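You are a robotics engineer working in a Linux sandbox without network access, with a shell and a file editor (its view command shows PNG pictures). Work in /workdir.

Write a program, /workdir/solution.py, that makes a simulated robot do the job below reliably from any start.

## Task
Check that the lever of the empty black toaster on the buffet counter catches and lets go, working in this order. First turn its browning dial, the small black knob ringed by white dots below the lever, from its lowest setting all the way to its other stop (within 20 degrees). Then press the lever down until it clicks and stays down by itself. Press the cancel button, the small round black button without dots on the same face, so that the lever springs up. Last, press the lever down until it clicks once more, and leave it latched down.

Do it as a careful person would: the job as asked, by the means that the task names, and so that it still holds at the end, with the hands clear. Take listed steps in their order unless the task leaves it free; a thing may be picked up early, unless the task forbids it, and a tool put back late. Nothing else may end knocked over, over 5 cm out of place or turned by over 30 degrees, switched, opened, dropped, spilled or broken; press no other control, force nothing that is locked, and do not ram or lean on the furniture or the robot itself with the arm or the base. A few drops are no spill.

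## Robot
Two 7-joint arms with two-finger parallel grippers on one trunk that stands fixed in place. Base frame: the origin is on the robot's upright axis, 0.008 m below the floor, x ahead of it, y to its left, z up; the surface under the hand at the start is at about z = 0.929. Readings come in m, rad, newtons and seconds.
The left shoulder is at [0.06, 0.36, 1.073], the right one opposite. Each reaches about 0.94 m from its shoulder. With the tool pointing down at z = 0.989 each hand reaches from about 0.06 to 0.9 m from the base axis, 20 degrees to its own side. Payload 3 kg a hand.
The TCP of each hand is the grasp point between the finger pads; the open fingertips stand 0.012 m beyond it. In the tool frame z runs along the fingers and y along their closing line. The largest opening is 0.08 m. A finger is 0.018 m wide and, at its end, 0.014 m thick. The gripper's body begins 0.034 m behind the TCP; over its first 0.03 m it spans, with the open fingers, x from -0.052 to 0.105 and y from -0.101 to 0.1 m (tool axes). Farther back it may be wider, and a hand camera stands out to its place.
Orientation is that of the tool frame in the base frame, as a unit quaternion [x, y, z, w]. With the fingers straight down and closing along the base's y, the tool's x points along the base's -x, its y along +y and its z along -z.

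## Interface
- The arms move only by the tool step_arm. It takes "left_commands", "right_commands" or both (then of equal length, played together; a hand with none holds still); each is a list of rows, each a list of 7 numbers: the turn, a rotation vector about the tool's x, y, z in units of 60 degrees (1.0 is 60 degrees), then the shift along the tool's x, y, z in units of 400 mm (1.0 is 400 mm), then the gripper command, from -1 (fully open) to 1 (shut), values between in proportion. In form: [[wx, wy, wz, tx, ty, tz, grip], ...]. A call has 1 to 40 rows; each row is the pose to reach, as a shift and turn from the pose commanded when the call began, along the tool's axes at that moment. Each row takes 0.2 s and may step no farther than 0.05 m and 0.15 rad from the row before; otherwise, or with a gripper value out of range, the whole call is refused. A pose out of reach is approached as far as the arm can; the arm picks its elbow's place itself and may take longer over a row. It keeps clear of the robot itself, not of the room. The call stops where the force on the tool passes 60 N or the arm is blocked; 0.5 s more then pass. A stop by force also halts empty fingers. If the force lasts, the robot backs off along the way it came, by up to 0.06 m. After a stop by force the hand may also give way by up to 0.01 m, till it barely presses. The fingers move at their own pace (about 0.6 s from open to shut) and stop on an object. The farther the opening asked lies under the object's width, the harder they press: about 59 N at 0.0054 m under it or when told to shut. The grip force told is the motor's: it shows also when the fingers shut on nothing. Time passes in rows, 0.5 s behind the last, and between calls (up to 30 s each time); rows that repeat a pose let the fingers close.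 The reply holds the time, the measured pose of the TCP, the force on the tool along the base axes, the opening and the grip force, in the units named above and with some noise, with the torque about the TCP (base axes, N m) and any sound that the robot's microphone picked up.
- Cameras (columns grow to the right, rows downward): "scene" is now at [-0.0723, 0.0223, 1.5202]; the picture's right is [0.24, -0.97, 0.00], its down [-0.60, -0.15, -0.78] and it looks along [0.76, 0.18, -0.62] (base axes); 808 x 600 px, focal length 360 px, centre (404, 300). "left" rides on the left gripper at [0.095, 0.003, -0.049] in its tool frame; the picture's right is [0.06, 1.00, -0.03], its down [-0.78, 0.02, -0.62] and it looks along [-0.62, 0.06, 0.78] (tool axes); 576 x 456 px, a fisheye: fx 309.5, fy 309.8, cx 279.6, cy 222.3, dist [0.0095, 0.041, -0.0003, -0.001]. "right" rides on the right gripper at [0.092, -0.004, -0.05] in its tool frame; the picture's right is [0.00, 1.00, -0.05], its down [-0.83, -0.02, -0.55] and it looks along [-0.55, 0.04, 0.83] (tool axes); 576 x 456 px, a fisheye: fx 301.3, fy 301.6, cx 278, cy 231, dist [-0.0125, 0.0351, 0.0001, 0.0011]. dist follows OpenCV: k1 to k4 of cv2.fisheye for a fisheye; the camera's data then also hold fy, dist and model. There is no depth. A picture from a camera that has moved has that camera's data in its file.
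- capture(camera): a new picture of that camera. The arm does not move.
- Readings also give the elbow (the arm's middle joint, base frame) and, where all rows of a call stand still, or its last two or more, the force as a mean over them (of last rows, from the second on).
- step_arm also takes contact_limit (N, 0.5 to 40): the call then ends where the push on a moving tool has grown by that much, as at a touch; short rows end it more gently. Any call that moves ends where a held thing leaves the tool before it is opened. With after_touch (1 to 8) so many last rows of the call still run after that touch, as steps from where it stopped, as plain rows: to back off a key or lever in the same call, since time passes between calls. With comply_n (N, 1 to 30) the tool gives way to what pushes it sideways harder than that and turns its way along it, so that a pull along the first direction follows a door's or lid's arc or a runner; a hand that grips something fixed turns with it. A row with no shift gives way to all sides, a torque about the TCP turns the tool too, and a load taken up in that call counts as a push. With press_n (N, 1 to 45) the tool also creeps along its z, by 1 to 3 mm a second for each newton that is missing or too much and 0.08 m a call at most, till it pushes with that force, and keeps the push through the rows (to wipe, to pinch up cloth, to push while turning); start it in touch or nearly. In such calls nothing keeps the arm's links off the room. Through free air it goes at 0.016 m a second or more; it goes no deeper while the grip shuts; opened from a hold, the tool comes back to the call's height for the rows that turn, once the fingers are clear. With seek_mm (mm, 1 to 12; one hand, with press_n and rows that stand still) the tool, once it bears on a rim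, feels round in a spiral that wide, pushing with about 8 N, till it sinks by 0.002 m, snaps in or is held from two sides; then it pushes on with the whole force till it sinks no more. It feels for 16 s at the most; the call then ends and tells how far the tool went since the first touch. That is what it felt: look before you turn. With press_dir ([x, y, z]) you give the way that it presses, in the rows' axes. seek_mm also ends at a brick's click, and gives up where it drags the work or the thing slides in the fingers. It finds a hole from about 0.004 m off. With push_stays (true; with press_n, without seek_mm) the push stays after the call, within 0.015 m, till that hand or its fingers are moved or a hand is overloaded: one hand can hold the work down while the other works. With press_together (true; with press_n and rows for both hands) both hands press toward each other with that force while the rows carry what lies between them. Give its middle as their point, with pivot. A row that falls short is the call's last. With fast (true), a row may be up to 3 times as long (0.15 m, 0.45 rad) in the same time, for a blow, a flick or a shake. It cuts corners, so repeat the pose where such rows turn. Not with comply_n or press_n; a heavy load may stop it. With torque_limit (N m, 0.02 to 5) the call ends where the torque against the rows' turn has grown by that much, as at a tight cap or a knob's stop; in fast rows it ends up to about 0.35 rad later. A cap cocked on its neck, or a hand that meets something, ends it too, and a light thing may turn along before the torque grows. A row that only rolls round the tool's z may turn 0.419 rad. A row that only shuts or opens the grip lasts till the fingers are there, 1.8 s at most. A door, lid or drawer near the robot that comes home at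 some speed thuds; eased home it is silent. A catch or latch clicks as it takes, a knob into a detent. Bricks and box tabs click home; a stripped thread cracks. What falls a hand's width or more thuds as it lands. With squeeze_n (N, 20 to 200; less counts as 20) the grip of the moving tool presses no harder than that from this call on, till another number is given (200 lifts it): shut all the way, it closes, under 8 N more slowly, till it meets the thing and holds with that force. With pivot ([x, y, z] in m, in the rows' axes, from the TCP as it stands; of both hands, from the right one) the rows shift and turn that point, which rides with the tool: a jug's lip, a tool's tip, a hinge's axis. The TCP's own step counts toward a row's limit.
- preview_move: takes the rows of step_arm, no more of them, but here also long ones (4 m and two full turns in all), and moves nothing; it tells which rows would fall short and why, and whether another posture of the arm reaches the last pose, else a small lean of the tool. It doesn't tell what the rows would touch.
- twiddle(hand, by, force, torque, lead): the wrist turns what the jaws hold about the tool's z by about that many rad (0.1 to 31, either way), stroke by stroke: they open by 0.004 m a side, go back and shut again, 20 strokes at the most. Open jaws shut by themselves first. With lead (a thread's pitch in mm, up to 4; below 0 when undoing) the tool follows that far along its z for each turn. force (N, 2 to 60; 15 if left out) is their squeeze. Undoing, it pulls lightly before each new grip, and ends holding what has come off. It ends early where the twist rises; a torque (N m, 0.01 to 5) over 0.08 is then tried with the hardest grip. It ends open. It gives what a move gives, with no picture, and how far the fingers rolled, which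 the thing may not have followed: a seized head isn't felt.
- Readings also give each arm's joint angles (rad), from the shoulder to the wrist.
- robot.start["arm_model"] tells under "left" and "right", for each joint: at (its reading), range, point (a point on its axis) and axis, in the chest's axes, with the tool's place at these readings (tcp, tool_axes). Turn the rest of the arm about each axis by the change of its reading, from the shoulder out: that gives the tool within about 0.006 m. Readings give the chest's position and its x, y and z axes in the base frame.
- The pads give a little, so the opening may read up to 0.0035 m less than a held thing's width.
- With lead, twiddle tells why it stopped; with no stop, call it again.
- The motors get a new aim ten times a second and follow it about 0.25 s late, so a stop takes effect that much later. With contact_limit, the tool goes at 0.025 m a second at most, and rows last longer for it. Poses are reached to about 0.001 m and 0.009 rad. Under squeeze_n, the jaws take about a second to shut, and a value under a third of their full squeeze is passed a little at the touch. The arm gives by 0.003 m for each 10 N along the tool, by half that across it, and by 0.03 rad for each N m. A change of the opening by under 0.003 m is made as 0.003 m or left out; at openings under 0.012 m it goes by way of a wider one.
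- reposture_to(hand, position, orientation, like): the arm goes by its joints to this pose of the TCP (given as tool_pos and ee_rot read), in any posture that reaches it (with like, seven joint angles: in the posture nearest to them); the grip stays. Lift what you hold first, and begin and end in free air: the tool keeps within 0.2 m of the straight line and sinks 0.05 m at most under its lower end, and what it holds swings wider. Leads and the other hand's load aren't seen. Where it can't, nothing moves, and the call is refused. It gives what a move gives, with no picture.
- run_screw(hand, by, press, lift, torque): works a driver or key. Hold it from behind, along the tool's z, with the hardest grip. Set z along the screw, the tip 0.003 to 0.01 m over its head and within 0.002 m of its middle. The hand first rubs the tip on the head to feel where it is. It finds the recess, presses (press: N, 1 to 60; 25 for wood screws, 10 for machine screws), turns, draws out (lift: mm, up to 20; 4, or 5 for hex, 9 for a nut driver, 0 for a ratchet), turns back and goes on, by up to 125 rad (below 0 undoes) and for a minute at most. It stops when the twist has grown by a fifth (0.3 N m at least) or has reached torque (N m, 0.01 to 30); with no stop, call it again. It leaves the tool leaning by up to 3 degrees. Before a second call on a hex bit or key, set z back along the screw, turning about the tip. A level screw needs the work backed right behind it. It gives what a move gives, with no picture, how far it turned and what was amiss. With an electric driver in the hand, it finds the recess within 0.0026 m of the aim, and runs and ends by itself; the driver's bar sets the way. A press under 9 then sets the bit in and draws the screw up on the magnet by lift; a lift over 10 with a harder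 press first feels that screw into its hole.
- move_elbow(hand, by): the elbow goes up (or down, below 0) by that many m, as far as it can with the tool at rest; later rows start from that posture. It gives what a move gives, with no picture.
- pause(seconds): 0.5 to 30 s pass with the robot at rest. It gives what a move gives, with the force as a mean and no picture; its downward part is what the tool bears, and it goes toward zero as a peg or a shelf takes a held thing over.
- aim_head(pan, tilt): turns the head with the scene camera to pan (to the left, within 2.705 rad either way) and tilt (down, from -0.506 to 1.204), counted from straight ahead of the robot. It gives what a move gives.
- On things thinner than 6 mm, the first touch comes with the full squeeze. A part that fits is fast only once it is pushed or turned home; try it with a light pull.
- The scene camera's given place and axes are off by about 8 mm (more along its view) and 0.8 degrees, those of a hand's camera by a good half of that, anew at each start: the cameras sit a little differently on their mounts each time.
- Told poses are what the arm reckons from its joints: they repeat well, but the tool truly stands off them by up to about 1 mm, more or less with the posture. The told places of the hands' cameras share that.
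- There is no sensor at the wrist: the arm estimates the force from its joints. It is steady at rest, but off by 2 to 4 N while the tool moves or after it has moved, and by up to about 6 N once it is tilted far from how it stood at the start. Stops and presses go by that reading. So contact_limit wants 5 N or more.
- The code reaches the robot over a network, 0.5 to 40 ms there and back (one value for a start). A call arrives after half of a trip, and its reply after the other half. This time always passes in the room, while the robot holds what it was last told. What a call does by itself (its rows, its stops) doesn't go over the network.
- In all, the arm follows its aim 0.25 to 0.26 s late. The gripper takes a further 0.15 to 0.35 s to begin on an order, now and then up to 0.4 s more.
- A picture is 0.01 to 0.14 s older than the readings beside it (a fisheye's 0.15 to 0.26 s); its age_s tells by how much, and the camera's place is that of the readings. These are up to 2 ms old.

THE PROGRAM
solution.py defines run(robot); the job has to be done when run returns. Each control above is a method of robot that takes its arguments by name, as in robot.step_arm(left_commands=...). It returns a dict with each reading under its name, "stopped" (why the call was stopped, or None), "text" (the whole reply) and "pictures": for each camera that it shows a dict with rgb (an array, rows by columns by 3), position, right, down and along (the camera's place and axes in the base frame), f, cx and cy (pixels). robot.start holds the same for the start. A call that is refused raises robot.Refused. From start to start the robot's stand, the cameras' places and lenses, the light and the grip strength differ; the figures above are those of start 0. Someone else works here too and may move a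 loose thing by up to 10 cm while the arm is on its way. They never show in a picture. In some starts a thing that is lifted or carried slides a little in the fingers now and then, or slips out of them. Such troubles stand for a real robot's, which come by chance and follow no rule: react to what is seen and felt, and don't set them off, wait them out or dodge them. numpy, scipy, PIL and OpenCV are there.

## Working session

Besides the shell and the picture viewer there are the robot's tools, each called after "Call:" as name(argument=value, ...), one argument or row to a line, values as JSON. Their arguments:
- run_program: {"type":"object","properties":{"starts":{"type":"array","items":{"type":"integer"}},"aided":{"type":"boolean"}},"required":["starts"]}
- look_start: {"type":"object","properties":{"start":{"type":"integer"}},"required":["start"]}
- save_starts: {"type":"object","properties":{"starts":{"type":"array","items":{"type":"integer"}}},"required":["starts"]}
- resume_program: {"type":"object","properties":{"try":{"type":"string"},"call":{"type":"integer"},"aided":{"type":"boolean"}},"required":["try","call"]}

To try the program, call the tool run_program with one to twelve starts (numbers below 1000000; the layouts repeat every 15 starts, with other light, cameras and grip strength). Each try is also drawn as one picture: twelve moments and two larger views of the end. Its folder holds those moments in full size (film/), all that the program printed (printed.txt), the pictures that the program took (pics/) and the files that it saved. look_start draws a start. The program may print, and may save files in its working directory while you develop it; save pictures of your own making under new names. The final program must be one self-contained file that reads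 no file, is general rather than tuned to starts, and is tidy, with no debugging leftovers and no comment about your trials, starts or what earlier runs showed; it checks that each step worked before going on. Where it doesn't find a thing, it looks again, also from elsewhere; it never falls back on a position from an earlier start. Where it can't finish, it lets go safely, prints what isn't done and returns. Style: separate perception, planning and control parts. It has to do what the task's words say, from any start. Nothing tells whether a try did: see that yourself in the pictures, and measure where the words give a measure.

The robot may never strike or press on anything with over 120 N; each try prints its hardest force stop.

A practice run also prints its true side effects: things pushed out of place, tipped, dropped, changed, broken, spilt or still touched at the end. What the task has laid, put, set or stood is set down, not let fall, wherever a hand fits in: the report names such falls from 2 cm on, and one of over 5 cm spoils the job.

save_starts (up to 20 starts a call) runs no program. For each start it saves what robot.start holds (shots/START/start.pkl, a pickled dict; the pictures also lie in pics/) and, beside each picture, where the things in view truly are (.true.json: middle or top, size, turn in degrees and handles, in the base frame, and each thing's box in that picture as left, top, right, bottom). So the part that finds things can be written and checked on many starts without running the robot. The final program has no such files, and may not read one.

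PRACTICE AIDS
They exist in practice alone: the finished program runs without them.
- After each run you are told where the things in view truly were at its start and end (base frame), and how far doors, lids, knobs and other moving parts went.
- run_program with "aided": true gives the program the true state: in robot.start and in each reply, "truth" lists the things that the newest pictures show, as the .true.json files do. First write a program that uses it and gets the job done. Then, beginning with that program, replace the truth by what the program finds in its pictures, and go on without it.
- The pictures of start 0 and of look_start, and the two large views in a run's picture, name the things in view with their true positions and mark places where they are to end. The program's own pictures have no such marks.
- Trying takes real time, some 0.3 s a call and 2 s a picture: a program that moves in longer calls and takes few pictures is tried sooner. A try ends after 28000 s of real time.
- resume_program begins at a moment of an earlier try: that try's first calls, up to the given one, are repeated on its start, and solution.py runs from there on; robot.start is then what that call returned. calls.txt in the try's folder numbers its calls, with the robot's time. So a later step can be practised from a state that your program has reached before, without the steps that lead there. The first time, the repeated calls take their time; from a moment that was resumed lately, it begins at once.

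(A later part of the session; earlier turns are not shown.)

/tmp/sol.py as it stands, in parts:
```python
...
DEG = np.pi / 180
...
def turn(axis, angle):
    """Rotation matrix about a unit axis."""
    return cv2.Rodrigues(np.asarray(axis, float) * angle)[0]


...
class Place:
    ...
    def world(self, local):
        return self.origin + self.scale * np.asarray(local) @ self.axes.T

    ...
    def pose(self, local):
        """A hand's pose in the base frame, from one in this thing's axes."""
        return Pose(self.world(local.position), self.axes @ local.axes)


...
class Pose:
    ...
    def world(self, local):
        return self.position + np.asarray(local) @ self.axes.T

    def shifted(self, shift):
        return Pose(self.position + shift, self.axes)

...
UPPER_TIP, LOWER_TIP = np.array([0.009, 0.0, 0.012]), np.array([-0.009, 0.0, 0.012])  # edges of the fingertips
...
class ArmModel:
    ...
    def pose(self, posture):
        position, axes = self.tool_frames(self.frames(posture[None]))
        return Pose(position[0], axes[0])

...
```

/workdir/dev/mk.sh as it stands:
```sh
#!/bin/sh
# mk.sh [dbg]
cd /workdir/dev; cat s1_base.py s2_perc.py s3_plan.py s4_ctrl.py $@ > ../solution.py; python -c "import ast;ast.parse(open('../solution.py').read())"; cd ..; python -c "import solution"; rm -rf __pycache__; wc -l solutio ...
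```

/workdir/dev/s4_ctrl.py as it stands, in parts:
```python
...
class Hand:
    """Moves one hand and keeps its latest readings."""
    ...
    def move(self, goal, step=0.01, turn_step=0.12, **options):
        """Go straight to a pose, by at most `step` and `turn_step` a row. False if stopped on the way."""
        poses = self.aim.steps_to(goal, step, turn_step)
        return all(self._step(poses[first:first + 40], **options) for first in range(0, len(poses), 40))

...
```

Call:
run_program(
  starts=[100,101,102,103,104,105,106,107,108,109,110,111],
)

```text
start 100: the program ran to its end; ended at 309 s after 191 calls; force stops 0; side effects: none; picture: runs/039_start100/film.png
truly, at the start (base frame, m): toaster browning dial middle [0.676, -0.016, 0.967], turned to 0.0 degrees (shut 0.0, open 250.0); toaster lever middle [0.752, 0.069, 1.055], slid to -0.0 (shut 0.0, open 0.076); toaster cancel button middle [0.647, 0.036, 0.967], slid to -0.0 (shut 0.0, open 0.002); microwave door middle [0.612, -0.295, 1.082], turned to 0.0 degrees (shut 0.0, open 100.0); breakfast plate middle [0.753, -0.191, 1.252], turned -74.0 degrees; breakfast plate middle [0.753, -0.192, 1.245], turned -80.0 degrees; breakfast plate middle [0.753, -0.192, 1.238], turned -78.0 degrees; breakfast plate middle [0.753, -0.192, 1.232], turned -75.0 degrees; wrapped napkin refill middle [0.767, -0.433, 1.278], turned -85.0 degrees; napkin dispenser middle [0.767, -0.433, 1.308], turned -85.0 degrees; wrapped napkin bundle middle [0.767, -0.433, 1.413], turned -85.0 degrees; microwave time dial middle [0.609, -0.546, 1.088], turned to 0.0 degrees (shut 0.0, open 330.0); tea caddy middle [0.679, 0.278, 0.988], turned -49.0 degrees; wire tea rack middle [0.679, 0.278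, 1.041], turned -49.0 degrees; microwave stop button middle [0.616, -0.523, 0.979], slid to -0.0 (shut 0.0, open 0.002); tea sachet middle [0.626, 0.276, 0.943], turned -50.0 degrees
truly, at the end (base frame, m): toaster browning dial middle [0.655, -0.019, 0.967], turned to 250.0 degrees (shut 0.0, open 250.0); toaster lever middle [0.724, 0.071, 0.98], slid to 0.0754 (shut 0.0, open 0.076); toaster cancel button middle [0.622, 0.031, 0.967], slid to -0.0 (shut 0.0, open 0.002); microwave door middle [0.612, -0.295, 1.082], turned to 0.0 degrees (shut 0.0, open 100.0); breakfast plate middle [0.753, -0.192, 1.232], turned -75.0 degrees; breakfast plate middle [0.753, -0.192, 1.238], turned -78.0 degrees; breakfast plate middle [0.753, -0.192, 1.245], turned -80.0 degrees; breakfast plate middle [0.753, -0.191, 1.252], turned -74.0 degrees; microwave turntable middle [0.793, -0.287, 0.977], turned to 0.0 degrees (shut 0.0, open 90.0); toaster middle [0.749, 0.089, 1.024], turned -53.0 degrees; microwave time dial middle [0.609, -0.546, 1.088], turned to 0.0 degrees (shut 0.0, open 330.0); microwave stop button middle [0.616, -0.523, 0.979], slid to -0.0 (shut 0.0, open 0.002)
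truly, parts that move: toaster browning dial turns from 0 (shut) to 250 (open) degrees: 0 at the start, 0 to 250 on the way, 250 at the end; toaster lever slides from 0 (shut) to 76 (open) mm: -0 at the start, -0 to 75.4 on the way, 75.4 at the end; toaster cancel button slides from 0 (shut) to 2 (open) mm: -0 at the start, -0 to 2 on the way, -0 at the end; microwave door turns from 0 (shut) to 100 (open) degrees: 0 at the start, 0 to 0 on the way, 0 at the end; microwave time dial turns from 0 (shut) to 330 (open) degrees: 0 at the start, 0 to 0 on the way, 0 at the end; microwave stop button slides from 0 (shut) to 2 (open) mm: -0 at the start, -0 to -0 on the way, -0 at the end; microwave turntable turns from 0 (shut) to 90 (open) degrees: 0 at the start, 0 to 0 on the way, 0 at the end; microwave start button slides from 0 (shut) to 2 (open) mm: -0 at the start, -0 to -0 on the way, -0 at the end
Done: the dial is at its stop, and the lever latched, let go and latched again.

start 101: the program ran to its end; ended at 229 s after 149 calls; force stops 0; side effects: none; picture: runs/039_start101/film.png
truly, at the start (base frame, m): toaster browning dial middle [0.657, -0.063, 0.963], turned to 0.0 degrees (shut 0.0, open 250.0); toaster lever middle [0.756, -0.008, 1.051], slid to -0.0 (shut 0.0, open 0.076); breakfast plate middle [0.72, -0.265, 1.247], turned -115.0 degrees; breakfast plate middle [0.72, -0.267, 1.241], turned -121.0 degrees; breakfast plate middle [0.72, -0.266, 1.234], turned -119.0 degrees; breakfast plate middle [0.72, -0.266, 1.228], turned -116.0 degrees; wrapped napkin bundle middle [0.685, -0.51, 1.395], turned -94.0 degrees; microwave door middle [0.555, -0.349, 1.078], turned to 0.0 degrees (shut 0.0, open 100.0); napkin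 dispenser middle [0.685, -0.51, 1.296], turned -94.0 degrees; dispenser napkin middle [0.684, -0.513, 1.305], its own corners [[0.636, -0.435, 1.305], [0.622, -0.573, 1.305], [0.729, -0.589, 1.306], [0.743, -0.452, 1.306]], 100% lying open; dispenser napkin middle [0.688, -0.514, 1.304], its own corners [[0.64, -0.436, 1.304], [0.626, -0.574, 1.304], [0.732, -0.59, 1.305], [0.747, -0.452, 1.304]], 100% lying open; wrapped napkin refill middle [0.685, -0.51, 1.269], turned -94.0 degrees; tea caddy middle [0.664, 0.209, 0.985], turned -57.0 degrees; wire tea rack middle [0.663, 0.209, 1.042], turned -57.0 degrees; tea sachet middle [0.612, 0.215, 0.94], turned -57.0 degrees; tea sachet middle [0.648, 0.159, 0.94], turned -58.0 degrees
truly, at the end (base frame, m): toaster browning dial middle [0.638, -0.027, 0.963], turned to 250.0 degrees (shut 0.0, open 250.0); toaster lever middle [0.744, 0.014, 0.976], slid to 0.0754 (shut 0.0, open 0.076); toaster cancel button middle [0.635, 0.033, 0.963], slid to -0.0 (shut 0.0, open 0.002); tea sachet middle [0.648, 0.159, 0.94], turned -58.0 degrees; microwave door middle [0.555, -0.349, 1.078], turned to 0.0 degrees (shut 0.0, open 100.0); tea sachet middle [0.612, 0.215, 0.94], turned -57.0 degrees; tea caddy middle [0.664, 0.209, 0.985], turned -57.0 degrees; wire tea rack middle [0.663, 0.209, 1.042], turned -57.0 degrees; toaster middle [0.774, 0.017, 1.02], turned -84.0 degrees; stirrer drawer middle [0.598, 0.113, 0.762], slid to 0.0 (shut 0.0, open 0.38); tea sachet middle [0.716, 0.203, 0.94], turned -58.0 degrees; breakfast plate middle [0.72, -0.266, 1.228], turned -116.0 degrees; breakfast plate middle [0.72, -0.266, 1.234], turned -119.0 degrees; breakfast plate middle [0.72, -0.267, 1.241], turned -121.0 degrees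; breakfast plate middle [0.72, -0.265, 1.247], turned -115.0 degrees; tea sachet middle [0.681, 0.26, 0.94], turned -57.0 degrees
truly, parts that move: toaster browning dial turns from 0 (shut) to 250 (open) degrees: 0 at the start, 0 to 250 on the way, 250 at the end; toaster lever slides from 0 (shut) to 76 (open) mm: -0 at the start, -0 to 75.4 on the way, 75.4 at the end; microwave door turns from 0 (shut) to 100 (open) degrees: 0 at the start, 0 to 0 on the way, 0 at the end; microwave time dial turns from 0 (shut) to 330 (open) degrees: 0 at the start, 0 to 0 on the way, 0 at the end; microwave turntable turns from 0 (shut) to 90 (open) degrees: 0 at the start, 0 to 0 on the way, 0 at the end; toaster cancel button slides from 0 (shut) to 2 (open) mm: -0 at the start, -0 to -0 on the way, -0 at the end; stirrer drawer slides from 0 (shut) to 380 (open) mm: 0 at the start, 0 to 0 on the way, 0 at the end
Done: the dial is at its stop, and the lever latched, let go and latched again.

start 102: the program ran to its end; ended at 233 s after 147 calls; force stops 0; side effects: none; picture: runs/039_start102/film.png
truly, at the start (base frame, m): toaster browning dial middle [0.651, -0.085, 0.949], turned to 0.0 degrees (shut 0.0, open 250.0); toaster lever middle [0.74, -0.015, 1.037], slid to -0.0 (shut 0.0, open 0.076); toaster cancel button middle [0.631, -0.028, 0.949], slid to -0.0 (shut 0.0, open 0.002); microwave door middle [0.575, -0.37, 1.064], turned to 0.0 degrees (shut 0.0, open 100.0); dispenser napkin middle [0.712, -0.527, 1.293], its own corners [[0.66, -0.452, 1.293], [0.654, -0.591, 1.293], [0.761, -0.601, 1.294], [0.768, -0.463, 1.294]], 100% lying open; wrapped napkin refill middle [0.713, -0.524, 1.255], turned -91.0 degrees; napkin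 dispenser middle [0.713, -0.524, 1.283], turned -91.0 degrees; dispenser napkin middle [0.716, -0.527, 1.292], its own corners [[0.664, -0.452, 1.292], [0.658, -0.591, 1.292], [0.765, -0.601, 1.293], [0.772, -0.463, 1.292]], 100% lying open; breakfast plate middle [0.814, -0.303, 1.233], turned -135.0 degrees; breakfast plate middle [0.813, -0.304, 1.227], turned -141.0 degrees; breakfast plate middle [0.813, -0.304, 1.22], turned -139.0 degrees; breakfast plate middle [0.813, -0.304, 1.213], turned -136.0 degrees; tea caddy middle [0.698, 0.254, 0.97], turned -91.0 degrees; wire tea rack middle [0.697, 0.254, 1.036], turned -91.0 degrees; tea sachet middle [0.656, 0.221, 0.926], turned -92.0 degrees; microwave time dial middle [0.543, -0.619, 1.07], turned to 0.0 degrees (shut 0.0, open 330.0)
truly, at the end (base frame, m): toaster browning dial middle [0.617, -0.026, 0.949], turned to 250.0 degrees (shut 0.0, open 250.0); toaster lever middle [0.721, 0.021, 0.961], slid to 0.0754 (shut 0.0, open 0.076); toaster cancel button middle [0.612, 0.034, 0.949], slid to -0.0 (shut 0.0, open 0.002); microwave door middle [0.575, -0.37, 1.064], turned to 0.0 degrees (shut 0.0, open 100.0); toaster middle [0.751, 0.026, 1.006], turned -81.0 degrees; microwave time dial middle [0.543, -0.619, 1.07], turned to 0.0 degrees (shut 0.0, open 330.0); stirrer drawer middle [0.594, 0.094, 0.747], slid to 0.0 (shut 0.0, open 0.38); wrapped napkin bundle middle [0.713, -0.524, 1.382], turned -91.0 degrees; dispenser napkin middle [0.712, -0.527, 1.293], its own corners [[0.66, -0.452, 1.293], [0.654, -0.591, 1.293], [0.761, -0.601, 1.294], [0.768, -0.463, 1.294]], 100% lying open; napkin dispenser middle [0.713, -0.524, 1.283], turned -91.0 degrees; dispenser napkin middle [0.716, -0.527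, 1.292], its own corners [[0.664, -0.452, 1.292], [0.658, -0.591, 1.292], [0.765, -0.601, 1.293], [0.772, -0.463, 1.292]], 100% lying open; wrapped napkin refill middle [0.713, -0.524, 1.255], turned -91.0 degrees
truly, parts that move: toaster browning dial turns from 0 (shut) to 250 (open) degrees: 0 at the start, 0 to 250 on the way, 250 at the end; toaster lever slides from 0 (shut) to 76 (open) mm: -0 at the start, -0 to 75.4 on the way, 75.4 at the end; toaster cancel button slides from 0 (shut) to 2 (open) mm: -0 at the start, -0 to 2 on the way, -0 at the end; microwave door turns from 0 (shut) to 100 (open) degrees: 0 at the start, 0 to 0 on the way, 0 at the end; microwave time dial turns from 0 (shut) to 330 (open) degrees: 0 at the start, 0 to 0 on the way, 0 at the end; microwave stop button slides from 0 (shut) to 2 (open) mm: -0 at the start, -0 to -0 on the way, -0 at the end; microwave turntable turns from 0 (shut) to 90 (open) degrees: 0 at the start, 0 to 0 on the way, 0 at the end; stirrer drawer slides from 0 (shut) to 380 (open) mm: 0 at the start, 0 to 0 on the way, 0 at the end
Done: the dial is at its stop, and the lever latched, let go and latched again.

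start 103: the program ran to its end; ended at 313 s after 178 calls; force stops 0; side effects: none; picture: runs/039_start103/film.png
truly, at the start (base frame, m): toaster browning dial middle [0.66, 0.141, 0.954], turned to 0.0 degrees (shut 0.0, open 250.0); toaster lever middle [0.755, 0.08, 1.042], slid to -0.0 (shut 0.0, open 0.076); breakfast plate middle [0.762, -0.217, 1.239], turned -100.0 degrees; breakfast plate middle [0.763, -0.218, 1.232], turned -106.0 degrees; breakfast plate middle [0.762, -0.218, 1.226], turned -104.0 degrees; breakfast plate middle [0.762, -0.218, 1.219], turned -101.0 degrees; microwave door middle [0.618, -0.322, 1.07], turned to 0.0 degrees (shut 0.0, open 100.0); butter bin middle [0.77, 0.57, 1.161], turned 4.0 degrees; wire bin rack middle [0.709, 0.566, 1.011], turned -86.0 degrees; tea caddy middle [0.688, 0.311, 0.976], turned -85.0 degrees; jam bin middle [0.586, 0.556, 0.985], turned 4.0 degrees; jam portion middle [0.563, 0.484, 0.942], turned 4.0 degrees; wire tea rack middle [0.688, 0.311, 1.026], turned -85.0 degrees; napkin dispenser middle [0.77, -0.463, 1.296], turned -86.0 degrees; dispenser napkin middle [0.77, -0.466, 1.306], its own corners [[0.711, -0.396, 1.306], [0.718, -0.535, 1.307], [0.825, -0.535, 1.307], [0.819, -0.396, 1.308]], 100% lying open; wrapped napkin refill middle [0.77, -0.463, 1.266], turned -86.0 degrees
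truly, at the end (base frame, m): toaster browning dial middle [0.631, 0.105, 0.954], turned to 250.0 degrees (shut 0.0, open 250.0); toaster lever middle [0.739, 0.069, 0.967], slid to 0.0754 (shut 0.0, open 0.076); toaster cancel button middle [0.668, 0.153, 0.954], slid to -0.0 (shut 0.0, open 0.002); tea caddy middle [0.688, 0.311, 0.976], turned -85.0 degrees; wire tea rack middle [0.688, 0.311, 1.026], turned -85.0 degrees; tea sachet middle [0.728, 0.349, 0.93], turned -86.0 degrees; toaster middle [0.765, 0.052, 1.011], turned -124.0 degrees; jam bin middle [0.586, 0.556, 0.985], turned 4.0 degrees; jam portion middle [0.615, 0.535, 0.942], turned 3.0 degrees; microwave time dial middle [0.611, -0.573, 1.075], turned to 0.0 degrees (shut 0.0, open 330.0); wire bin rack middle [0.709, 0.566, 1.011], turned -86.0 degrees; stirrer drawer middle [0.591, 0.141, 0.753], slid to 0.0 (shut 0.0, open 0.38); butter bin middle [0.77, 0.57, 1.161], turned 4.0 degrees; jam portion middle [0.613, 0.582, 0.942], turned 3.0 degrees
truly, parts that move: toaster browning dial turns from 0 (shut) to 250 (open) degrees: 0 at the start, 0 to 250 on the way, 250 at the end; toaster lever slides from 0 (shut) to 76 (open) mm: -0 at the start, -0 to 75.4 on the way, 75.4 at the end; microwave door turns from 0 (shut) to 100 (open) degrees: 0 at the start, 0 to 0 on the way, 0 at the end; microwave time dial turns from 0 (shut) to 330 (open) degrees: 0 at the start, 0 to 0 on the way, 0 at the end; stirrer drawer slides from 0 (shut) to 380 (open) mm: 0 at the start, 0 to 0 on the way, 0 at the end; toaster cancel button slides from 0 (shut) to 2 (open) mm: -0 at the start, -0 to 1.7 on the way, -0 at the end; microwave turntable turns from 0 (shut) to 90 (open) degrees: 0 at the start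, 0 to 0 on the way, 0 at the end
Done: the dial is at its stop, and the lever latched, let go and latched again.

start 104: the program ran to its end; ended at 291 s after 179 calls; force stops 0; side effects: none; picture: runs/039_start104/film.png
truly, at the start (base frame, m): toaster browning dial middle [0.636, 0.118, 0.959], turned to 0.0 degrees (shut 0.0, open 250.0); toaster lever middle [0.739, 0.071, 1.048], slid to -0.0 (shut 0.0, open 0.076); breakfast plate middle [0.832, -0.202, 1.244], turned -107.0 degrees; breakfast plate middle [0.832, -0.203, 1.238], turned -113.0 degrees; breakfast plate middle [0.832, -0.203, 1.231], turned -112.0 degrees; breakfast plate middle [0.832, -0.203, 1.224], turned -108.0 degrees; tea caddy middle [0.619, 0.284, 0.983], turned -80.0 degrees; microwave door middle [0.61, -0.324, 1.075], turned to 0.0 degrees (shut 0.0, open 100.0); butter bin middle [0.75, 0.572, 1.19], turned 5.0 degrees; wire tea rack middle [0.618, 0.284, 1.033], turned -80.0 degrees; tea sachet middle [0.573, 0.309, 0.936], turned -81.0 degrees; jam portion middle [0.527, 0.473, 0.949], turned 5.0 degrees; tea sachet middle [0.584, 0.244, 0.936], turned -81.0 degrees; jam portion middle [0.582, 0.479, 0.949], turned 7.0 degrees; wire bin rack middle [0.684, 0.566, 1.027], turned -85.0 degrees; jam bin middle [0.548, 0.553, 0.995], turned 5.0 degrees
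truly, at the end (base frame, m): toaster browning dial middle [0.59, 0.088, 0.959], turned to 250.0 degrees (shut 0.0, open 250.0); toaster lever middle [0.7, 0.058, 0.972], slid to 0.0754 (shut 0.0, open 0.076); toaster cancel button middle [0.624, 0.138, 0.959], slid to -0.0 (shut 0.0, open 0.002); tea caddy middle [0.619, 0.284, 0.983], turned -80.0 degrees; wire tea rack middle [0.618, 0.284, 1.033], turned -80.0 degrees; tea sachet middle [0.654, 0.323, 0.936], turned -81.0 degrees; toaster middle [0.727, 0.042, 1.016], turned -120.0 degrees; jam bin middle [0.548, 0.553, 0.995], turned 5.0 degrees; microwave time dial middle [0.608, -0.575, 1.081], turned to 0.0 degrees (shut 0.0, open 330.0); stirrer drawer middle [0.574, 0.139, 0.758], slid to 0.0 (shut 0.0, open 0.38)
truly, parts that move: toaster browning dial turns from 0 (shut) to 250 (open) degrees: 0 at the start, 0 to 250 on the way, 250 at the end; toaster lever slides from 0 (shut) to 76 (open) mm: -0 at the start, -0 to 75.4 on the way, 75.4 at the end; microwave door turns from 0 (shut) to 100 (open) degrees: 0 at the start, 0 to 0 on the way, 0 at the end; microwave time dial turns from 0 (shut) to 330 (open) degrees: 0 at the start, 0 to 0 on the way, 0 at the end; toaster cancel button slides from 0 (shut) to 2 (open) mm: -0 at the start, -0 to 2 on the way, -0 at the end; stirrer drawer slides from 0 (shut) to 380 (open) mm: 0 at the start, 0 to 0 on the way, 0 at the end; microwave turntable turns from 0 (shut) to 90 (open) degrees: 0 at the start, 0 to 0 on the way, 0 at the end
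Done: the dial is at its stop, and the lever latched, let go and latched again.

start 105: the program ran to its end; ended at 417 s after 244 calls; force stops 0; side effects: none; picture: runs/039_start105/film.png
truly, at the start (base frame, m): toaster browning dial middle [0.813, 0.307, 0.966], turned to 0.0 degrees (shut 0.0, open 250.0); toaster lever middle [0.903, 0.376, 1.055], slid to -0.0 (shut 0.0, open 0.076)
truly, at the end (base frame, m): toaster browning dial middle [0.817, 0.292, 0.966], turned to 250.0 degrees (shut 0.0, open 250.0); toaster lever middle [0.909, 0.359, 0.979], slid to 0.0754 (shut 0.0, open 0.076); toaster cancel button middle [0.8, 0.349, 0.966], slid to -0.0 (shut 0.0, open 0.002); microwave door middle [0.74, 0.016, 1.082], turned to 0.0 degrees (shut 0.0, open 100.0); breakfast plate middle [0.877, 0.109, 1.231], turned -119.0 degrees; breakfast plate middle [0.877, 0.109, 1.238], turned -122.0 degrees; breakfast plate middle [0.878, 0.108, 1.245], turned -124.0 degrees; breakfast plate middle [0.878, 0.11, 1.251], turned -118.0 degrees; toaster middle [0.938, 0.37, 1.023], turned -69.0 degrees; microwave turntable middle [0.92, 0.013, 0.977], turned to 0.0 degrees (shut 0.0, open 90.0); stirrer drawer middle [0.732, 0.48, 0.765], slid to 0.0 (shut 0.0, open 0.38); tea caddy middle [0.789, 0.614, 0.991], turned -77.0 degrees
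truly, parts that move: toaster browning dial turns from 0 (shut) to 250 (open) degrees: 0 at the start, 0 to 250 on the way, 250 at the end; toaster lever slides from 0 (shut) to 76 (open) mm: -0 at the start, -0 to 75.5 on the way, 75.4 at the end; microwave door turns from 0 (shut) to 100 (open) degrees: 0 at the start, 0 to 0 on the way, 0 at the end; toaster cancel button slides from 0 (shut) to 2 (open) mm: -0 at the start, -0 to 2 on the way, -0 at the end; stirrer drawer slides from 0 (shut) to 380 (open) mm: 0 at the start, 0 to 0 on the way, 0 at the end; microwave turntable turns from 0 (shut) to 90 (open) degrees: 0 at the start, 0 to 0 on the way, 0 at the end; microwave time dial turns from 0 (shut) to 330 (open) degrees: -0 at the start, -0 to -0 on the way, -0 at the end; microwave stop button slides from 0 (shut) to 2 (open) mm: -0 at the start, -0 to -0 on the way, -0 at the end
Interrupted: the toaster is not where it was.
Done: the dial is at its stop, and the lever latched, let go and latched again.

start 106: the program ran to its end; ended at 214 s after 133 calls; force stops 0; side effects: none; picture: runs/039_start106/film.png
truly, at the start (base frame, m): toaster browning dial middle [0.64, 0.017, 0.951], turned to 0.0 degrees (shut 0.0, open 250.0); toaster lever middle [0.742, 0.067, 1.039], slid to -0.0 (shut 0.0, open 0.076); toaster cancel button middle [0.632, 0.077, 0.951], slid to -0.0 (shut 0.0, open 0.002); microwave door middle [0.605, -0.318, 1.066], turned to 0.0 degrees (shut 0.0, open 100.0); breakfast plate middle [0.845, -0.208, 1.236], turned -87.0 degrees; breakfast plate middle [0.846, -0.209, 1.229], turned -93.0 degrees; breakfast plate middle [0.845, -0.209, 1.223], turned -91.0 degrees; breakfast plate middle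 [0.845, -0.209, 1.216], turned -88.0 degrees; wrapped napkin refill middle [0.763, -0.453, 1.263], turned -84.0 degrees; napkin dispenser middle [0.763, -0.453, 1.294], turned -84.0 degrees; dispenser napkin middle [0.762, -0.456, 1.304], its own corners [[0.701, -0.388, 1.304], [0.712, -0.527, 1.304], [0.82, -0.523, 1.305], [0.809, -0.385, 1.305]], 100% lying open; dispenser napkin middle [0.766, -0.456, 1.303], its own corners [[0.705, -0.388, 1.303], [0.716, -0.526, 1.303], [0.824, -0.523, 1.304], [0.813, -0.384, 1.303]], 100% lying open; wrapped napkin bundle middle [0.763, -0.453, 1.403], turned -84.0 degrees; microwave turntable middle [0.786, -0.308, 0.961], turned to 0.0 degrees (shut 0.0, open 90.0); microwave time dial middle [0.607, -0.569, 1.072], turned to 0.0 degrees (shut 0.0, open 330.0)
truly, at the end (base frame, m): toaster browning dial middle [0.64, 0.018, 0.951], turned to 250.0 degrees (shut 0.0, open 250.0); toaster lever middle [0.742, 0.067, 0.964], slid to 0.0754 (shut 0.0, open 0.076); toaster cancel button middle [0.633, 0.077, 0.951], slid to -0.0 (shut 0.0, open 0.002); tea sachet middle [0.625, 0.231, 0.928], turned -81.0 degrees; microwave door middle [0.605, -0.318, 1.066], turned to 0.0 degrees (shut 0.0, open 100.0); toaster middle [0.773, 0.073, 1.008], turned -80.0 degrees; tea caddy middle [0.658, 0.27, 0.973], turned -80.0 degrees; stirrer drawer middle [0.563, 0.144, 0.75], slid to 0.0 (shut 0.0, open 0.38); tea sachet middle [0.614, 0.295, 0.928], turned -80.0 degrees; wire tea rack middle [0.658, 0.27, 1.033], turned -80.0 degrees; tea sachet middle [0.703, 0.244, 0.928], turned -81.0 degrees
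truly, parts that move: toaster browning dial turns from 0 (shut) to 250 (open) degrees: 0 at the start, 0 to 250 on the way, 250 at the end; toaster lever slides from 0 (shut) to 76 (open) mm: -0 at the start, -0 to 75.9 on the way, 75.4 at the end; toaster cancel button slides from 0 (shut) to 2 (open) mm: -0 at the start, -0 to 1.3 on the way, -0 at the end; microwave door turns from 0 (shut) to 100 (open) degrees: 0 at the start, 0 to 0 on the way, 0 at the end; microwave turntable turns from 0 (shut) to 90 (open) degrees: 0 at the start, 0 to 0 on the way, 0 at the end; microwave time dial turns from 0 (shut) to 330 (open) degrees: 0 at the start, 0 to 0 on the way, 0 at the end; stirrer drawer slides from 0 (shut) to 380 (open) mm: 0 at the start, 0 to 0 on the way, 0 at the end
Done: the dial is at its stop, and the lever latched, let go and latched again.

start 107: the program ran to its end; ended at 234 s after 146 calls; force stops 0; side effects: none; picture: runs/039_start107/film.png
truly, at the start (base frame, m): toaster browning dial middle [0.669, 0.03, 0.963], turned to 0.0 degrees (shut 0.0, open 250.0); toaster lever middle [0.758, 0.1, 1.052], slid to -0.0 (shut 0.0, open 0.076); toaster cancel button middle [0.649, 0.087, 0.963], slid to -0.0 (shut 0.0, open 0.002); breakfast plate middle [0.761, -0.164, 1.248], turned -127.0 degrees; breakfast plate middle [0.761, -0.165, 1.242], turned -133.0 degrees; breakfast plate middle [0.761, -0.165, 1.235], turned -131.0 degrees; breakfast plate middle [0.761, -0.165, 1.228], turned -128.0 degrees; microwave door middle [0.627, -0.26, 1.079], turned to 0.0 degrees (shut 0.0, open 100.0); wrapped napkin refill middle [0.783, -0.396, 1.276], turned -84.0 degrees; napkin dispenser middle [0.783, -0.396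, 1.307], turned -84.0 degrees; microwave time dial middle [0.626, -0.511, 1.085], turned to 0.0 degrees (shut 0.0, open 330.0); microwave turntable middle [0.807, -0.251, 0.974], turned to 0.0 degrees (shut 0.0, open 90.0); microwave stop button middle [0.632, -0.488, 0.976], slid to -0.0 (shut 0.0, open 0.002)
truly, at the end (base frame, m): toaster browning dial middle [0.634, 0.08, 0.963], turned to 250.0 degrees (shut 0.0, open 250.0); toaster lever middle [0.736, 0.129, 0.976], slid to 0.0754 (shut 0.0, open 0.076); toaster cancel button middle [0.627, 0.139, 0.963], slid to -0.0 (shut 0.0, open 0.002); toaster middle [0.767, 0.135, 1.02], turned -80.0 degrees; microwave door middle [0.627, -0.26, 1.079], turned to 0.0 degrees (shut 0.0, open 100.0); tea sachet middle [0.657, 0.31, 0.94], turned -89.0 degrees; stirrer drawer middle [0.589, 0.203, 0.762], slid to 0.0 (shut 0.0, open 0.38); tea caddy middle [0.696, 0.346, 0.985], turned -89.0 degrees; wire tea rack middle [0.696, 0.346, 1.036], turned -89.0 degrees; tea sachet middle [0.656, 0.379, 0.94], turned -89.0 degrees; breakfast plate middle [0.761, -0.165, 1.228], turned -128.0 degrees; breakfast plate middle [0.761, -0.165, 1.235], turned -131.0 degrees; tea sachet middle [0.736, 0.311, 0.94], turned -89.0 degrees; breakfast plate middle [0.761, -0.165, 1.242], turned -133.0 degrees; breakfast plate middle [0.761, -0.164, 1.248], turned -127.0 degrees
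truly, parts that move: toaster browning dial turns from 0 (shut) to 250 (open) degrees: 0 at the start, 0 to 250 on the way, 250 at the end; toaster lever slides from 0 (shut) to 76 (open) mm: -0 at the start, -0 to 75.4 on the way, 75.4 at the end; toaster cancel button slides from 0 (shut) to 2 (open) mm: -0 at the start, -0 to 1.8 on the way, -0 at the end; microwave door turns from 0 (shut) to 100 (open) degrees: 0 at the start, 0 to 0 on the way, 0 at the end; microwave time dial turns from 0 (shut) to 330 (open) degrees: 0 at the start, 0 to 0 on the way, 0 at the end; microwave turntable turns from 0 (shut) to 90 (open) degrees: 0 at the start, 0 to 0 on the way, 0 at the end; microwave stop button slides from 0 (shut) to 2 (open) mm: -0 at the start, -0 to -0 on the way, -0 at the end; stirrer drawer slides from 0 (shut) to 380 (open) mm: 0 at the start, 0 to 0 on the way, 0 at the end
Done: the dial is at its stop, and the lever latched, let go and latched again.

start 108: the program ran to its end; ended at 273 s after 172 calls; force stops 0; side effects: none; picture: runs/039_start108/film.png
truly, at the start (base frame, m): toaster browning dial middle [0.618, 0.018, 0.964], turned to 0.0 degrees (shut 0.0, open 250.0); toaster lever middle [0.713, 0.08, 1.052], slid to -0.0 (shut 0.0, open 0.076); toaster cancel button middle [0.603, 0.076, 0.964], slid to -0.0 (shut 0.0, open 0.002); microwave door middle [0.581, -0.299, 1.079], turned to 0.0 degrees (shut 0.0, open 100.0); breakfast plate middle [0.813, -0.184, 1.248], turned -39.0 degrees; breakfast plate middle [0.814, -0.184, 1.242], turned -45.0 degrees; breakfast plate middle [0.814, -0.184, 1.235], turned -43.0 degrees; breakfast plate middle [0.814, -0.184, 1.229], turned -40.0 degrees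; wrapped napkin refill middle [0.735, -0.438, 1.269], turned -85.0 degrees; napkin dispenser middle [0.735, -0.438, 1.296], turned -85.0 degrees; dispenser napkin middle [0.735, -0.441, 1.306], its own corners [[0.675, -0.372, 1.306], [0.683, -0.51, 1.306], [0.791, -0.509, 1.307], [0.783, -0.371, 1.307]], 100% lying open; dispenser napkin middle [0.739, -0.441, 1.305], its own corners [[0.679, -0.371, 1.305], [0.687, -0.51, 1.305], [0.795, -0.509, 1.306], [0.787, -0.371, 1.305]], 100% lying open; wrapped napkin bundle middle [0.735, -0.438, 1.394], turned -85.0 degrees; toaster middle [0.742, 0.09, 1.021], turned -72.0 degrees
truly, at the end (base frame, m): toaster browning dial middle [0.602, 0.045, 0.964], turned to 250.0 degrees (shut 0.0, open 250.0); toaster lever middle [0.702, 0.098, 0.977], slid to 0.0754 (shut 0.0, open 0.076); toaster cancel button middle [0.593, 0.105, 0.964], slid to -0.0 (shut 0.0, open 0.002); microwave door middle [0.581, -0.299, 1.079], turned to 0.0 degrees (shut 0.0, open 100.0); toaster middle [0.733, 0.104, 1.021], turned -78.0 degrees; tea sachet middle [0.605, 0.279, 0.941], turned -83.0 degrees; stirrer drawer middle [0.551, 0.164, 0.763], slid to 0.0 (shut 0.0, open 0.38); tea caddy middle [0.641, 0.317, 0.986], turned -82.0 degrees; tea sachet middle [0.596, 0.343, 0.941], turned -82.0 degrees; wire tea rack middle [0.64, 0.317, 1.05], turned -82.0 degrees; tea sachet middle [0.686, 0.291, 0.941], turned -82.0 degrees
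truly, parts that move: toaster browning dial turns from 0 (shut) to 250 (open) degrees: 0 at the start, 0 to 250 on the way, 250 at the end; toaster lever slides from 0 (shut) to 76 (open) mm: -0 at the start, -0 to 75.4 on the way, 75.4 at the end; toaster cancel button slides from 0 (shut) to 2 (open) mm: -0 at the start, -0 to 1.5 on the way, -0 at the end; microwave door turns from 0 (shut) to 100 (open) degrees: 0 at the start, 0 to 0 on the way, 0 at the end; microwave time dial turns from 0 (shut) to 330 (open) degrees: 0 at the start, 0 to 0 on the way, 0 at the end; microwave turntable turns from 0 (shut) to 90 (open) degrees: 0 at the start, 0 to 0 on the way, 0 at the end; stirrer drawer slides from 0 (shut) to 380 (open) mm: 0 at the start, 0 to 0 on the way, 0 at the end
Done: the dial is at its stop, and the lever latched, let go and latched again.

start 109: the program ran to its end; ended at 238 s after 143 calls; force stops 0; side effects: none; picture: runs/039_start109/film.png
truly, at the start (base frame, m): toaster browning dial middle [0.679, 0.021, 0.965], turned to 0.0 degrees (shut 0.0, open 250.0); toaster lever middle [0.783, 0.066, 1.054], slid to -0.0 (shut 0.0, open 0.076); breakfast plate middle [0.783, -0.211, 1.25], turned -112.0 degrees; breakfast plate middle [0.783, -0.212, 1.244], turned -118.0 degrees; breakfast plate middle [0.782, -0.212, 1.237], turned -116.0 degrees; breakfast plate middle [0.782, -0.212, 1.23], turned -113.0 degrees; microwave door middle [0.637, -0.302, 1.081], turned to 0.0 degrees (shut 0.0, open 100.0); tea sachet middle [0.603, 0.275, 0.942], turned -105.0 degrees; tea caddy middle [0.65, 0.297, 0.988], turned -104.0 degrees; wire tea rack middle [0.649, 0.298, 1.049], turned -104.0 degrees; tea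 sachet middle [0.619, 0.339, 0.942], turned -105.0 degrees; tea sachet middle [0.68, 0.255, 0.942], turned -105.0 degrees; dispenser napkin middle [0.788, -0.446, 1.32], its own corners [[0.73, -0.376, 1.32], [0.736, -0.515, 1.32], [0.844, -0.516, 1.321], [0.838, -0.377, 1.321]], 100% lying open; napkin dispenser middle [0.789, -0.443, 1.309], turned -86.0 degrees; wrapped napkin bundle middle [0.789, -0.443, 1.417], turned -86.0 degrees; dispenser napkin middle [0.792, -0.446, 1.319], its own corners [[0.734, -0.376, 1.319], [0.74, -0.515, 1.319], [0.848, -0.515, 1.32], [0.842, -0.377, 1.319]], 100% lying open
truly, at the end (base frame, m): toaster browning dial middle [0.679, 0.021, 0.965], turned to 250.0 degrees (shut 0.0, open 250.0); toaster lever middle [0.783, 0.066, 0.978], slid to 0.0754 (shut 0.0, open 0.076); toaster cancel button middle [0.674, 0.081, 0.965], slid to -0.0 (shut 0.0, open 0.002); tea sachet middle [0.603, 0.275, 0.942], turned -105.0 degrees; microwave door middle [0.637, -0.302, 1.081], turned to 0.0 degrees (shut 0.0, open 100.0); tea sachet middle [0.68, 0.255, 0.942], turned -105.0 degrees; tea caddy middle [0.65, 0.297, 0.988], turned -104.0 degrees; wire tea rack middle [0.649, 0.298, 1.049], turned -104.0 degrees; toaster middle [0.814, 0.07, 1.022], turned -82.0 degrees; stirrer drawer middle [0.613, 0.161, 0.764], slid to 0.0 (shut 0.0, open 0.38); tea sachet middle [0.619, 0.339, 0.942], turned -105.0 degrees; breakfast plate middle [0.782, -0.212, 1.23], turned -113.0 degrees; breakfast plate middle [0.782, -0.212, 1.237], turned -116.0 degrees; breakfast plate middle [0.783, -0.212, 1.244], turned -118.0 degrees; breakfast plate middle [0.783, -0.211, 1.25], turned -112.0 degrees; tea sachet middle [0.697, 0.32, 0.942], turned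 -104.0 degrees
truly, parts that move: toaster browning dial turns from 0 (shut) to 250 (open) degrees: 0 at the start, 0 to 250 on the way, 250 at the end; toaster lever slides from 0 (shut) to 76 (open) mm: -0 at the start, -0 to 75.7 on the way, 75.4 at the end; microwave door turns from 0 (shut) to 100 (open) degrees: 0 at the start, 0 to 0 on the way, 0 at the end; microwave time dial turns from 0 (shut) to 330 (open) degrees: 0 at the start, 0 to 0 on the way, 0 at the end; toaster cancel button slides from 0 (shut) to 2 (open) mm: -0 at the start, -0 to 0.9 on the way, -0 at the end; microwave turntable turns from 0 (shut) to 90 (open) degrees: 0 at the start, 0 to 0 on the way, 0 at the end; stirrer drawer slides from 0 (shut) to 380 (open) mm: 0 at the start, 0 to 0 on the way, 0 at the end
Done: the dial is at its stop, and the lever latched, let go and latched again.

start 110: the program ran to its end; ended at 321 s after 195 calls; force stops 0; side effects: none; picture: runs/039_start110/film.png
truly, at the start (base frame, m): toaster browning dial middle [0.728, 0.171, 0.966], turned to 0.0 degrees (shut 0.0, open 250.0); toaster lever middle [0.793, 0.264, 1.054], slid to -0.0 (shut 0.0, open 0.076); microwave door middle [0.616, -0.083, 1.081], turned to 0.0 degrees (shut 0.0, open 100.0); wrapped napkin bundle middle [0.759, -0.233, 1.413], turned -89.0 degrees; dispenser napkin middle [0.759, -0.236, 1.317], its own corners [[0.704, -0.162, 1.317], [0.702, -0.301, 1.318], [0.81, -0.308, 1.318], [0.812, -0.169, 1.319]], 100% lying open; napkin dispenser middle [0.759, -0.233, 1.307], turned -89.0 degrees; dispenser napkin middle [0.763, -0.236, 1.316], its own corners [[0.708, -0.162, 1.316], [0.706, -0.301, 1.316], [0.814, -0.308, 1.318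], [0.816, -0.169, 1.316]], 100% lying open; wrapped napkin refill middle [0.759, -0.233, 1.277], turned -89.0 degrees; tea caddy middle [0.674, 0.5, 0.988], turned -65.0 degrees; wire tea rack middle [0.674, 0.5, 1.044], turned -65.0 degrees; microwave time dial middle [0.593, -0.333, 1.087], turned to 0.0 degrees (shut 0.0, open 330.0)
truly, at the end (base frame, m): toaster browning dial middle [0.69, 0.201, 0.966], turned to 250.0 degrees (shut 0.0, open 250.0); toaster lever middle [0.77, 0.282, 0.978], slid to 0.0754 (shut 0.0, open 0.076); toaster cancel button middle [0.663, 0.255, 0.966], slid to -0.0 (shut 0.0, open 0.002); microwave door middle [0.616, -0.083, 1.081], turned to 0.0 degrees (shut 0.0, open 100.0); microwave turntable middle [0.797, -0.09, 0.976], turned to 0.0 degrees (shut 0.0, open 90.0); toaster middle [0.797, 0.297, 1.023], turned -60.0 degrees; breakfast plate middle [0.839, 0.016, 1.23], turned -142.0 degrees; breakfast plate middle [0.838, 0.016, 1.237], turned -145.0 degrees; breakfast plate middle [0.839, 0.016, 1.244], turned -147.0 degrees; breakfast plate middle [0.839, 0.017, 1.25], turned -141.0 degrees; microwave stop button middle [0.602, -0.311, 0.978], slid to -0.0 (shut 0.0, open 0.002); microwave time dial middle [0.593, -0.333, 1.087], turned to 0.0 degrees (shut 0.0, open 330.0)
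truly, parts that move: toaster browning dial turns from 0 (shut) to 250 (open) degrees: 0 at the start, 0 to 250 on the way, 250 at the end; toaster lever slides from 0 (shut) to 76 (open) mm: -0 at the start, -0 to 75.4 on the way, 75.4 at the end; microwave door turns from 0 (shut) to 100 (open) degrees: 0 at the start, 0 to 0 on the way, 0 at the end; microwave time dial turns from 0 (shut) to 330 (open) degrees: 0 at the start, 0 to 0 on the way, 0 at the end; microwave turntable turns from 0 (shut) to 90 (open) degrees: 0 at the start, 0 to 0 on the way, 0 at the end; toaster cancel button slides from 0 (shut) to 2 (open) mm: -0 at the start, -0 to 1.9 on the way, -0 at the end; stirrer drawer slides from 0 (shut) to 380 (open) mm: 0 at the start, 0 to 0 on the way, 0 at the end; microwave stop button slides from 0 (shut) to 2 (open) mm: -0 at the start, -0 to -0 on the way, -0 at the end
Done: the dial is at its stop, and the lever latched, let go and latched again.

start 111: the program ran to its end; ended at 241 s after 147 calls; force stops 0; side effects: none; picture: runs/039_start111/film.png
truly, at the start (base frame, m): toaster browning dial middle [0.662, 0.025, 0.951], turned to 0.0 degrees (shut 0.0, open 250.0); toaster lever middle [0.763, 0.077, 1.039], slid to -0.0 (shut 0.0, open 0.076); toaster cancel button middle [0.653, 0.084, 0.951], slid to -0.0 (shut 0.0, open 0.002); microwave door middle [0.619, -0.304, 1.066], turned to 0.0 degrees (shut 0.0, open 100.0); breakfast plate middle [0.808, -0.205, 1.236], turned -43.0 degrees; breakfast plate middle [0.809, -0.206, 1.229], turned -49.0 degrees; breakfast plate middle [0.809, -0.206, 1.222], turned -47.0 degrees; breakfast plate middle [0.809, -0.206, 1.216], turned -44.0 degrees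; tea caddy middle [0.632, 0.29, 0.975], turned -84.0 degrees; wire tea rack middle [0.631, 0.29, 1.022], turned -84.0 degrees; tea sachet middle [0.589, 0.321, 0.927], turned -84.0 degrees; dispenser napkin middle [0.772, -0.446, 1.297], its own corners [[0.713, -0.377, 1.297], [0.72, -0.515, 1.298], [0.828, -0.515, 1.299], [0.821, -0.377, 1.299]], 100% lying open; napkin dispenser middle [0.773, -0.443, 1.288], turned -86.0 degrees; wrapped napkin bundle middle [0.773, -0.443, 1.39], turned -86.0 degrees; tea sachet middle [0.596, 0.252, 0.927], turned -84.0 degrees; dispenser napkin middle [0.776, -0.446, 1.296], its own corners [[0.717, -0.376, 1.296], [0.724, -0.515, 1.296], [0.832, -0.515, 1.298], [0.825, -0.376, 1.296]], 100% lying open
truly, at the end (base frame, m): toaster browning dial middle [0.649, 0.032, 0.951], turned to 250.0 degrees (shut 0.0, open 250.0); toaster lever middle [0.752, 0.081, 0.964], slid to 0.0754 (shut 0.0, open 0.076); toaster cancel button middle [0.642, 0.092, 0.951], slid to -0.0 (shut 0.0, open 0.002); tea sachet middle [0.596, 0.252, 0.927], turned -84.0 degrees; tea caddy middle [0.632, 0.29, 0.975], turned -84.0 degrees; wire tea rack middle [0.631, 0.29, 1.022], turned -84.0 degrees; microwave door middle [0.619, -0.304, 1.066], turned to 0.0 degrees (shut 0.0, open 100.0); tea sachet middle [0.589, 0.321, 0.927], turned -84.0 degrees; toaster middle [0.782, 0.086, 1.008], turned -80.0 degrees; tea sachet middle [0.674, 0.26, 0.927], turned -84.0 degrees; stirrer drawer middle [0.591, 0.159, 0.75], slid to 0.0 (shut 0.0, open 0.38); tea sachet middle [0.668, 0.329, 0.927], turned -84.0 degrees
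truly, parts that move: toaster browning dial turns from 0 (shut) to 250 (open) degrees: 0 at the start, 0 to 250 on the way, 250 at the end; toaster lever slides from 0 (shut) to 76 (open) mm: -0 at the start, -0 to 75.4 on the way, 75.4 at the end; toaster cancel button slides from 0 (shut) to 2 (open) mm: -0 at the start, -0 to 2 on the way, -0 at the end; microwave door turns from 0 (shut) to 100 (open) degrees: 0 at the start, 0 to 0 on the way, 0 at the end; microwave time dial turns from 0 (shut) to 330 (open) degrees: 0 at the start, 0 to 0 on the way, 0 at the end; microwave turntable turns from 0 (shut) to 90 (open) degrees: 0 at the start, 0 to 0 on the way, 0 at the end; stirrer drawer slides from 0 (shut) to 380 (open) mm: 0 at the start, 0 to 0 on the way, 0 at the end
Done: the dial is at its stop, and the lever latched, let go and latched again.
```

```bash
cd /workdir; tail -52 runs/039_start101/calls.txt | awk '{printf "%s:%s:%s  ",$1,$2,substr($4,1,4)}'; echo; ls runs/039_start101/pics | grep png | tr '\n' ' '; echo; ls runs/039_start105/pics | grep png | tr '\n' ' '; echo; grep -n "capture\|aim_head" runs/039_start105/calls.txt | awk '{printf "%s:%s:%s  ",$1,$2,substr($4,1,4)}'
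```

```text
98:163.5:step  99:164.7:step  100:167.2:step  101:168.3:step  102:169.8:step  103:170.9:step  104:173.4:step  105:174.5:step  106:175.8:step  107:177.2:repo  108:178.2:paus  109:178.2:capt  110:179.2:repo  111:180.2:paus  112:180.2:capt  113:182.6:repo  114:183.7:step  115:185.5:step  116:189.6:step  117:190.5:step  118:191.8:step  119:193.5:repo  120:194.8:step  121:195.8:paus  122:195.8:capt  123:196.8:repo  124:197.8:paus  125:197.8:capt  126:199.3:repo  127:200.8:step  128:202.5:step  129:203.2:step  130:203.9:step  131:205.0:step  132:206.6:repo  133:207.9:step  134:208.9:paus  135:208.9:capt  136:209.9:repo  137:210.9:paus  138:210.9:capt  139:213.3:repo  140:214.6:step  141:216.5:step  142:220.6:step  143:221.6:step  144:222.9:step  145:224.5:repo  146:225.8:step  147:226.9:paus  148:226.9:capt  149:228.9:repo  
000_left.png 000_right.png 000_scene.png 007_scene.png 017_right.png 020_right.png 025_right.png 035_right.png 040_right.png 045_right.png 048_right.png 052_right.png 055_right.png 075_right.png 130_right.png 134_right.png 145_right.png 148_right.png 159_right.png 162_right.png 174_right.png 
000_left.png 000_right.png 000_scene.png 007_scene.png 014_left.png 017_left.png 022_left.png 030_left.png 033_left.png 042_left.png 046_left.png 050_left.png 054_left.png 076_left.png 080_left.png 098_left.png 150_left.png 154_left.png 165_left.png 168_left.png 179_left.png 182_left.png 185_left.png 205_left.png 208_left.png 211_left.png 223_scene.png 227_left.png 230_left.png 234_left.png 240_left.png 243_left.png 250_left.png 257_left.png 261_left.png 276_left.png 
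5:5:8.7:aim_  6:6:8.7:capt  11:11:20.8:capt  14:14:24.2:capt  18:18:29.1:capt  24:24:47.1:capt  27:27:50.1:capt  34:34:59.2:capt  38:38:64.0:capt  41:41:85.7:capt  44:44:99.4:capt  62:62:123.0:capt  65:65:138.9:capt  81:81:158.8:capt  127:127:234.1:capt  130:130:236.3:capt  140:140:252.3:capt  143:143:254.5:capt  153:153:267.0:capt  156:156:269.4:capt  159:159:272.6:capt  177:177:298.2:capt  180:180:300.8:capt  183:183:303.3:capt  193:193:318.8:aim_  194:194:318.8:capt  198:198:325.6:capt  201:201:328.6:capt  205:205:332.8:capt  210:210:347.9:capt  213:213:351.0:capt  220:220:360.4:capt  226:226:368.4:capt  229:229:391.2:capt  243:243:414.9:capt  
```

View /workdir/runs/039_start101/film.png

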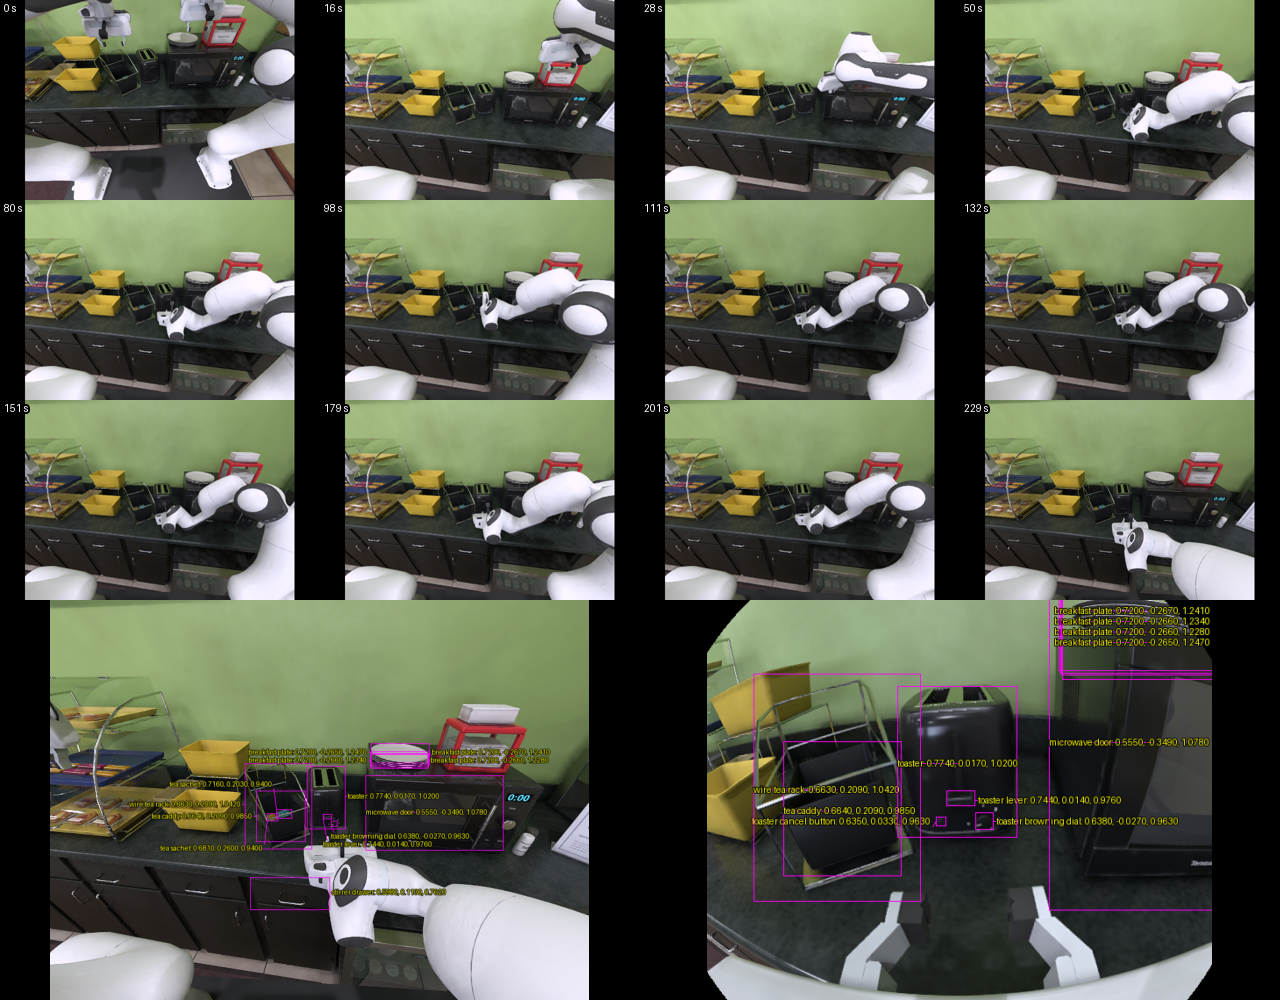

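```bash
cd /workdir; cat > dev/e1.py <<'EOF'

def run(robot):
    np.set_printoptions(precision=1, suppress=True)
    c = robot.capture(camera='right'); robot.start['pictures'] = c['pictures']; h = Hand(robot, 'right'); h.asked_opening = 0 if h.opening < .01 else .08
    T = {t['name']: t for t in c['truth']}; T.update({t['name']: t for t in robot.capture(camera='scene')['truth']})
    print(T.get('toaster cancel button'), h.opening)
    A = turn(Z, 6 * DEG); F0 = np.array(h.reading['right_force']); g = h.aim
    print((A.T @ g.axes).T * 10, g.world(UPPER_TIP) * 1e3)
    def show():
        hd = h.heard
        T.update({t['name']: t for t in robot.capture(camera='right')['truth']})
        print((h.pose.position - g.position) @ A * 1e3, 'F', (h.reading['right_force'] - F0) @ A, [T.get(k, {}).get('now') for k in ('toaster cancel button', 'toaster lever')], hd)
    show()
    for d in (.002, .003, .004, .005, .007):
        ok = h.move(g.shifted(d * A[:, 0])); show()
EOF
dev/mk.sh e1.py
```

```text
1282 solution.py
```

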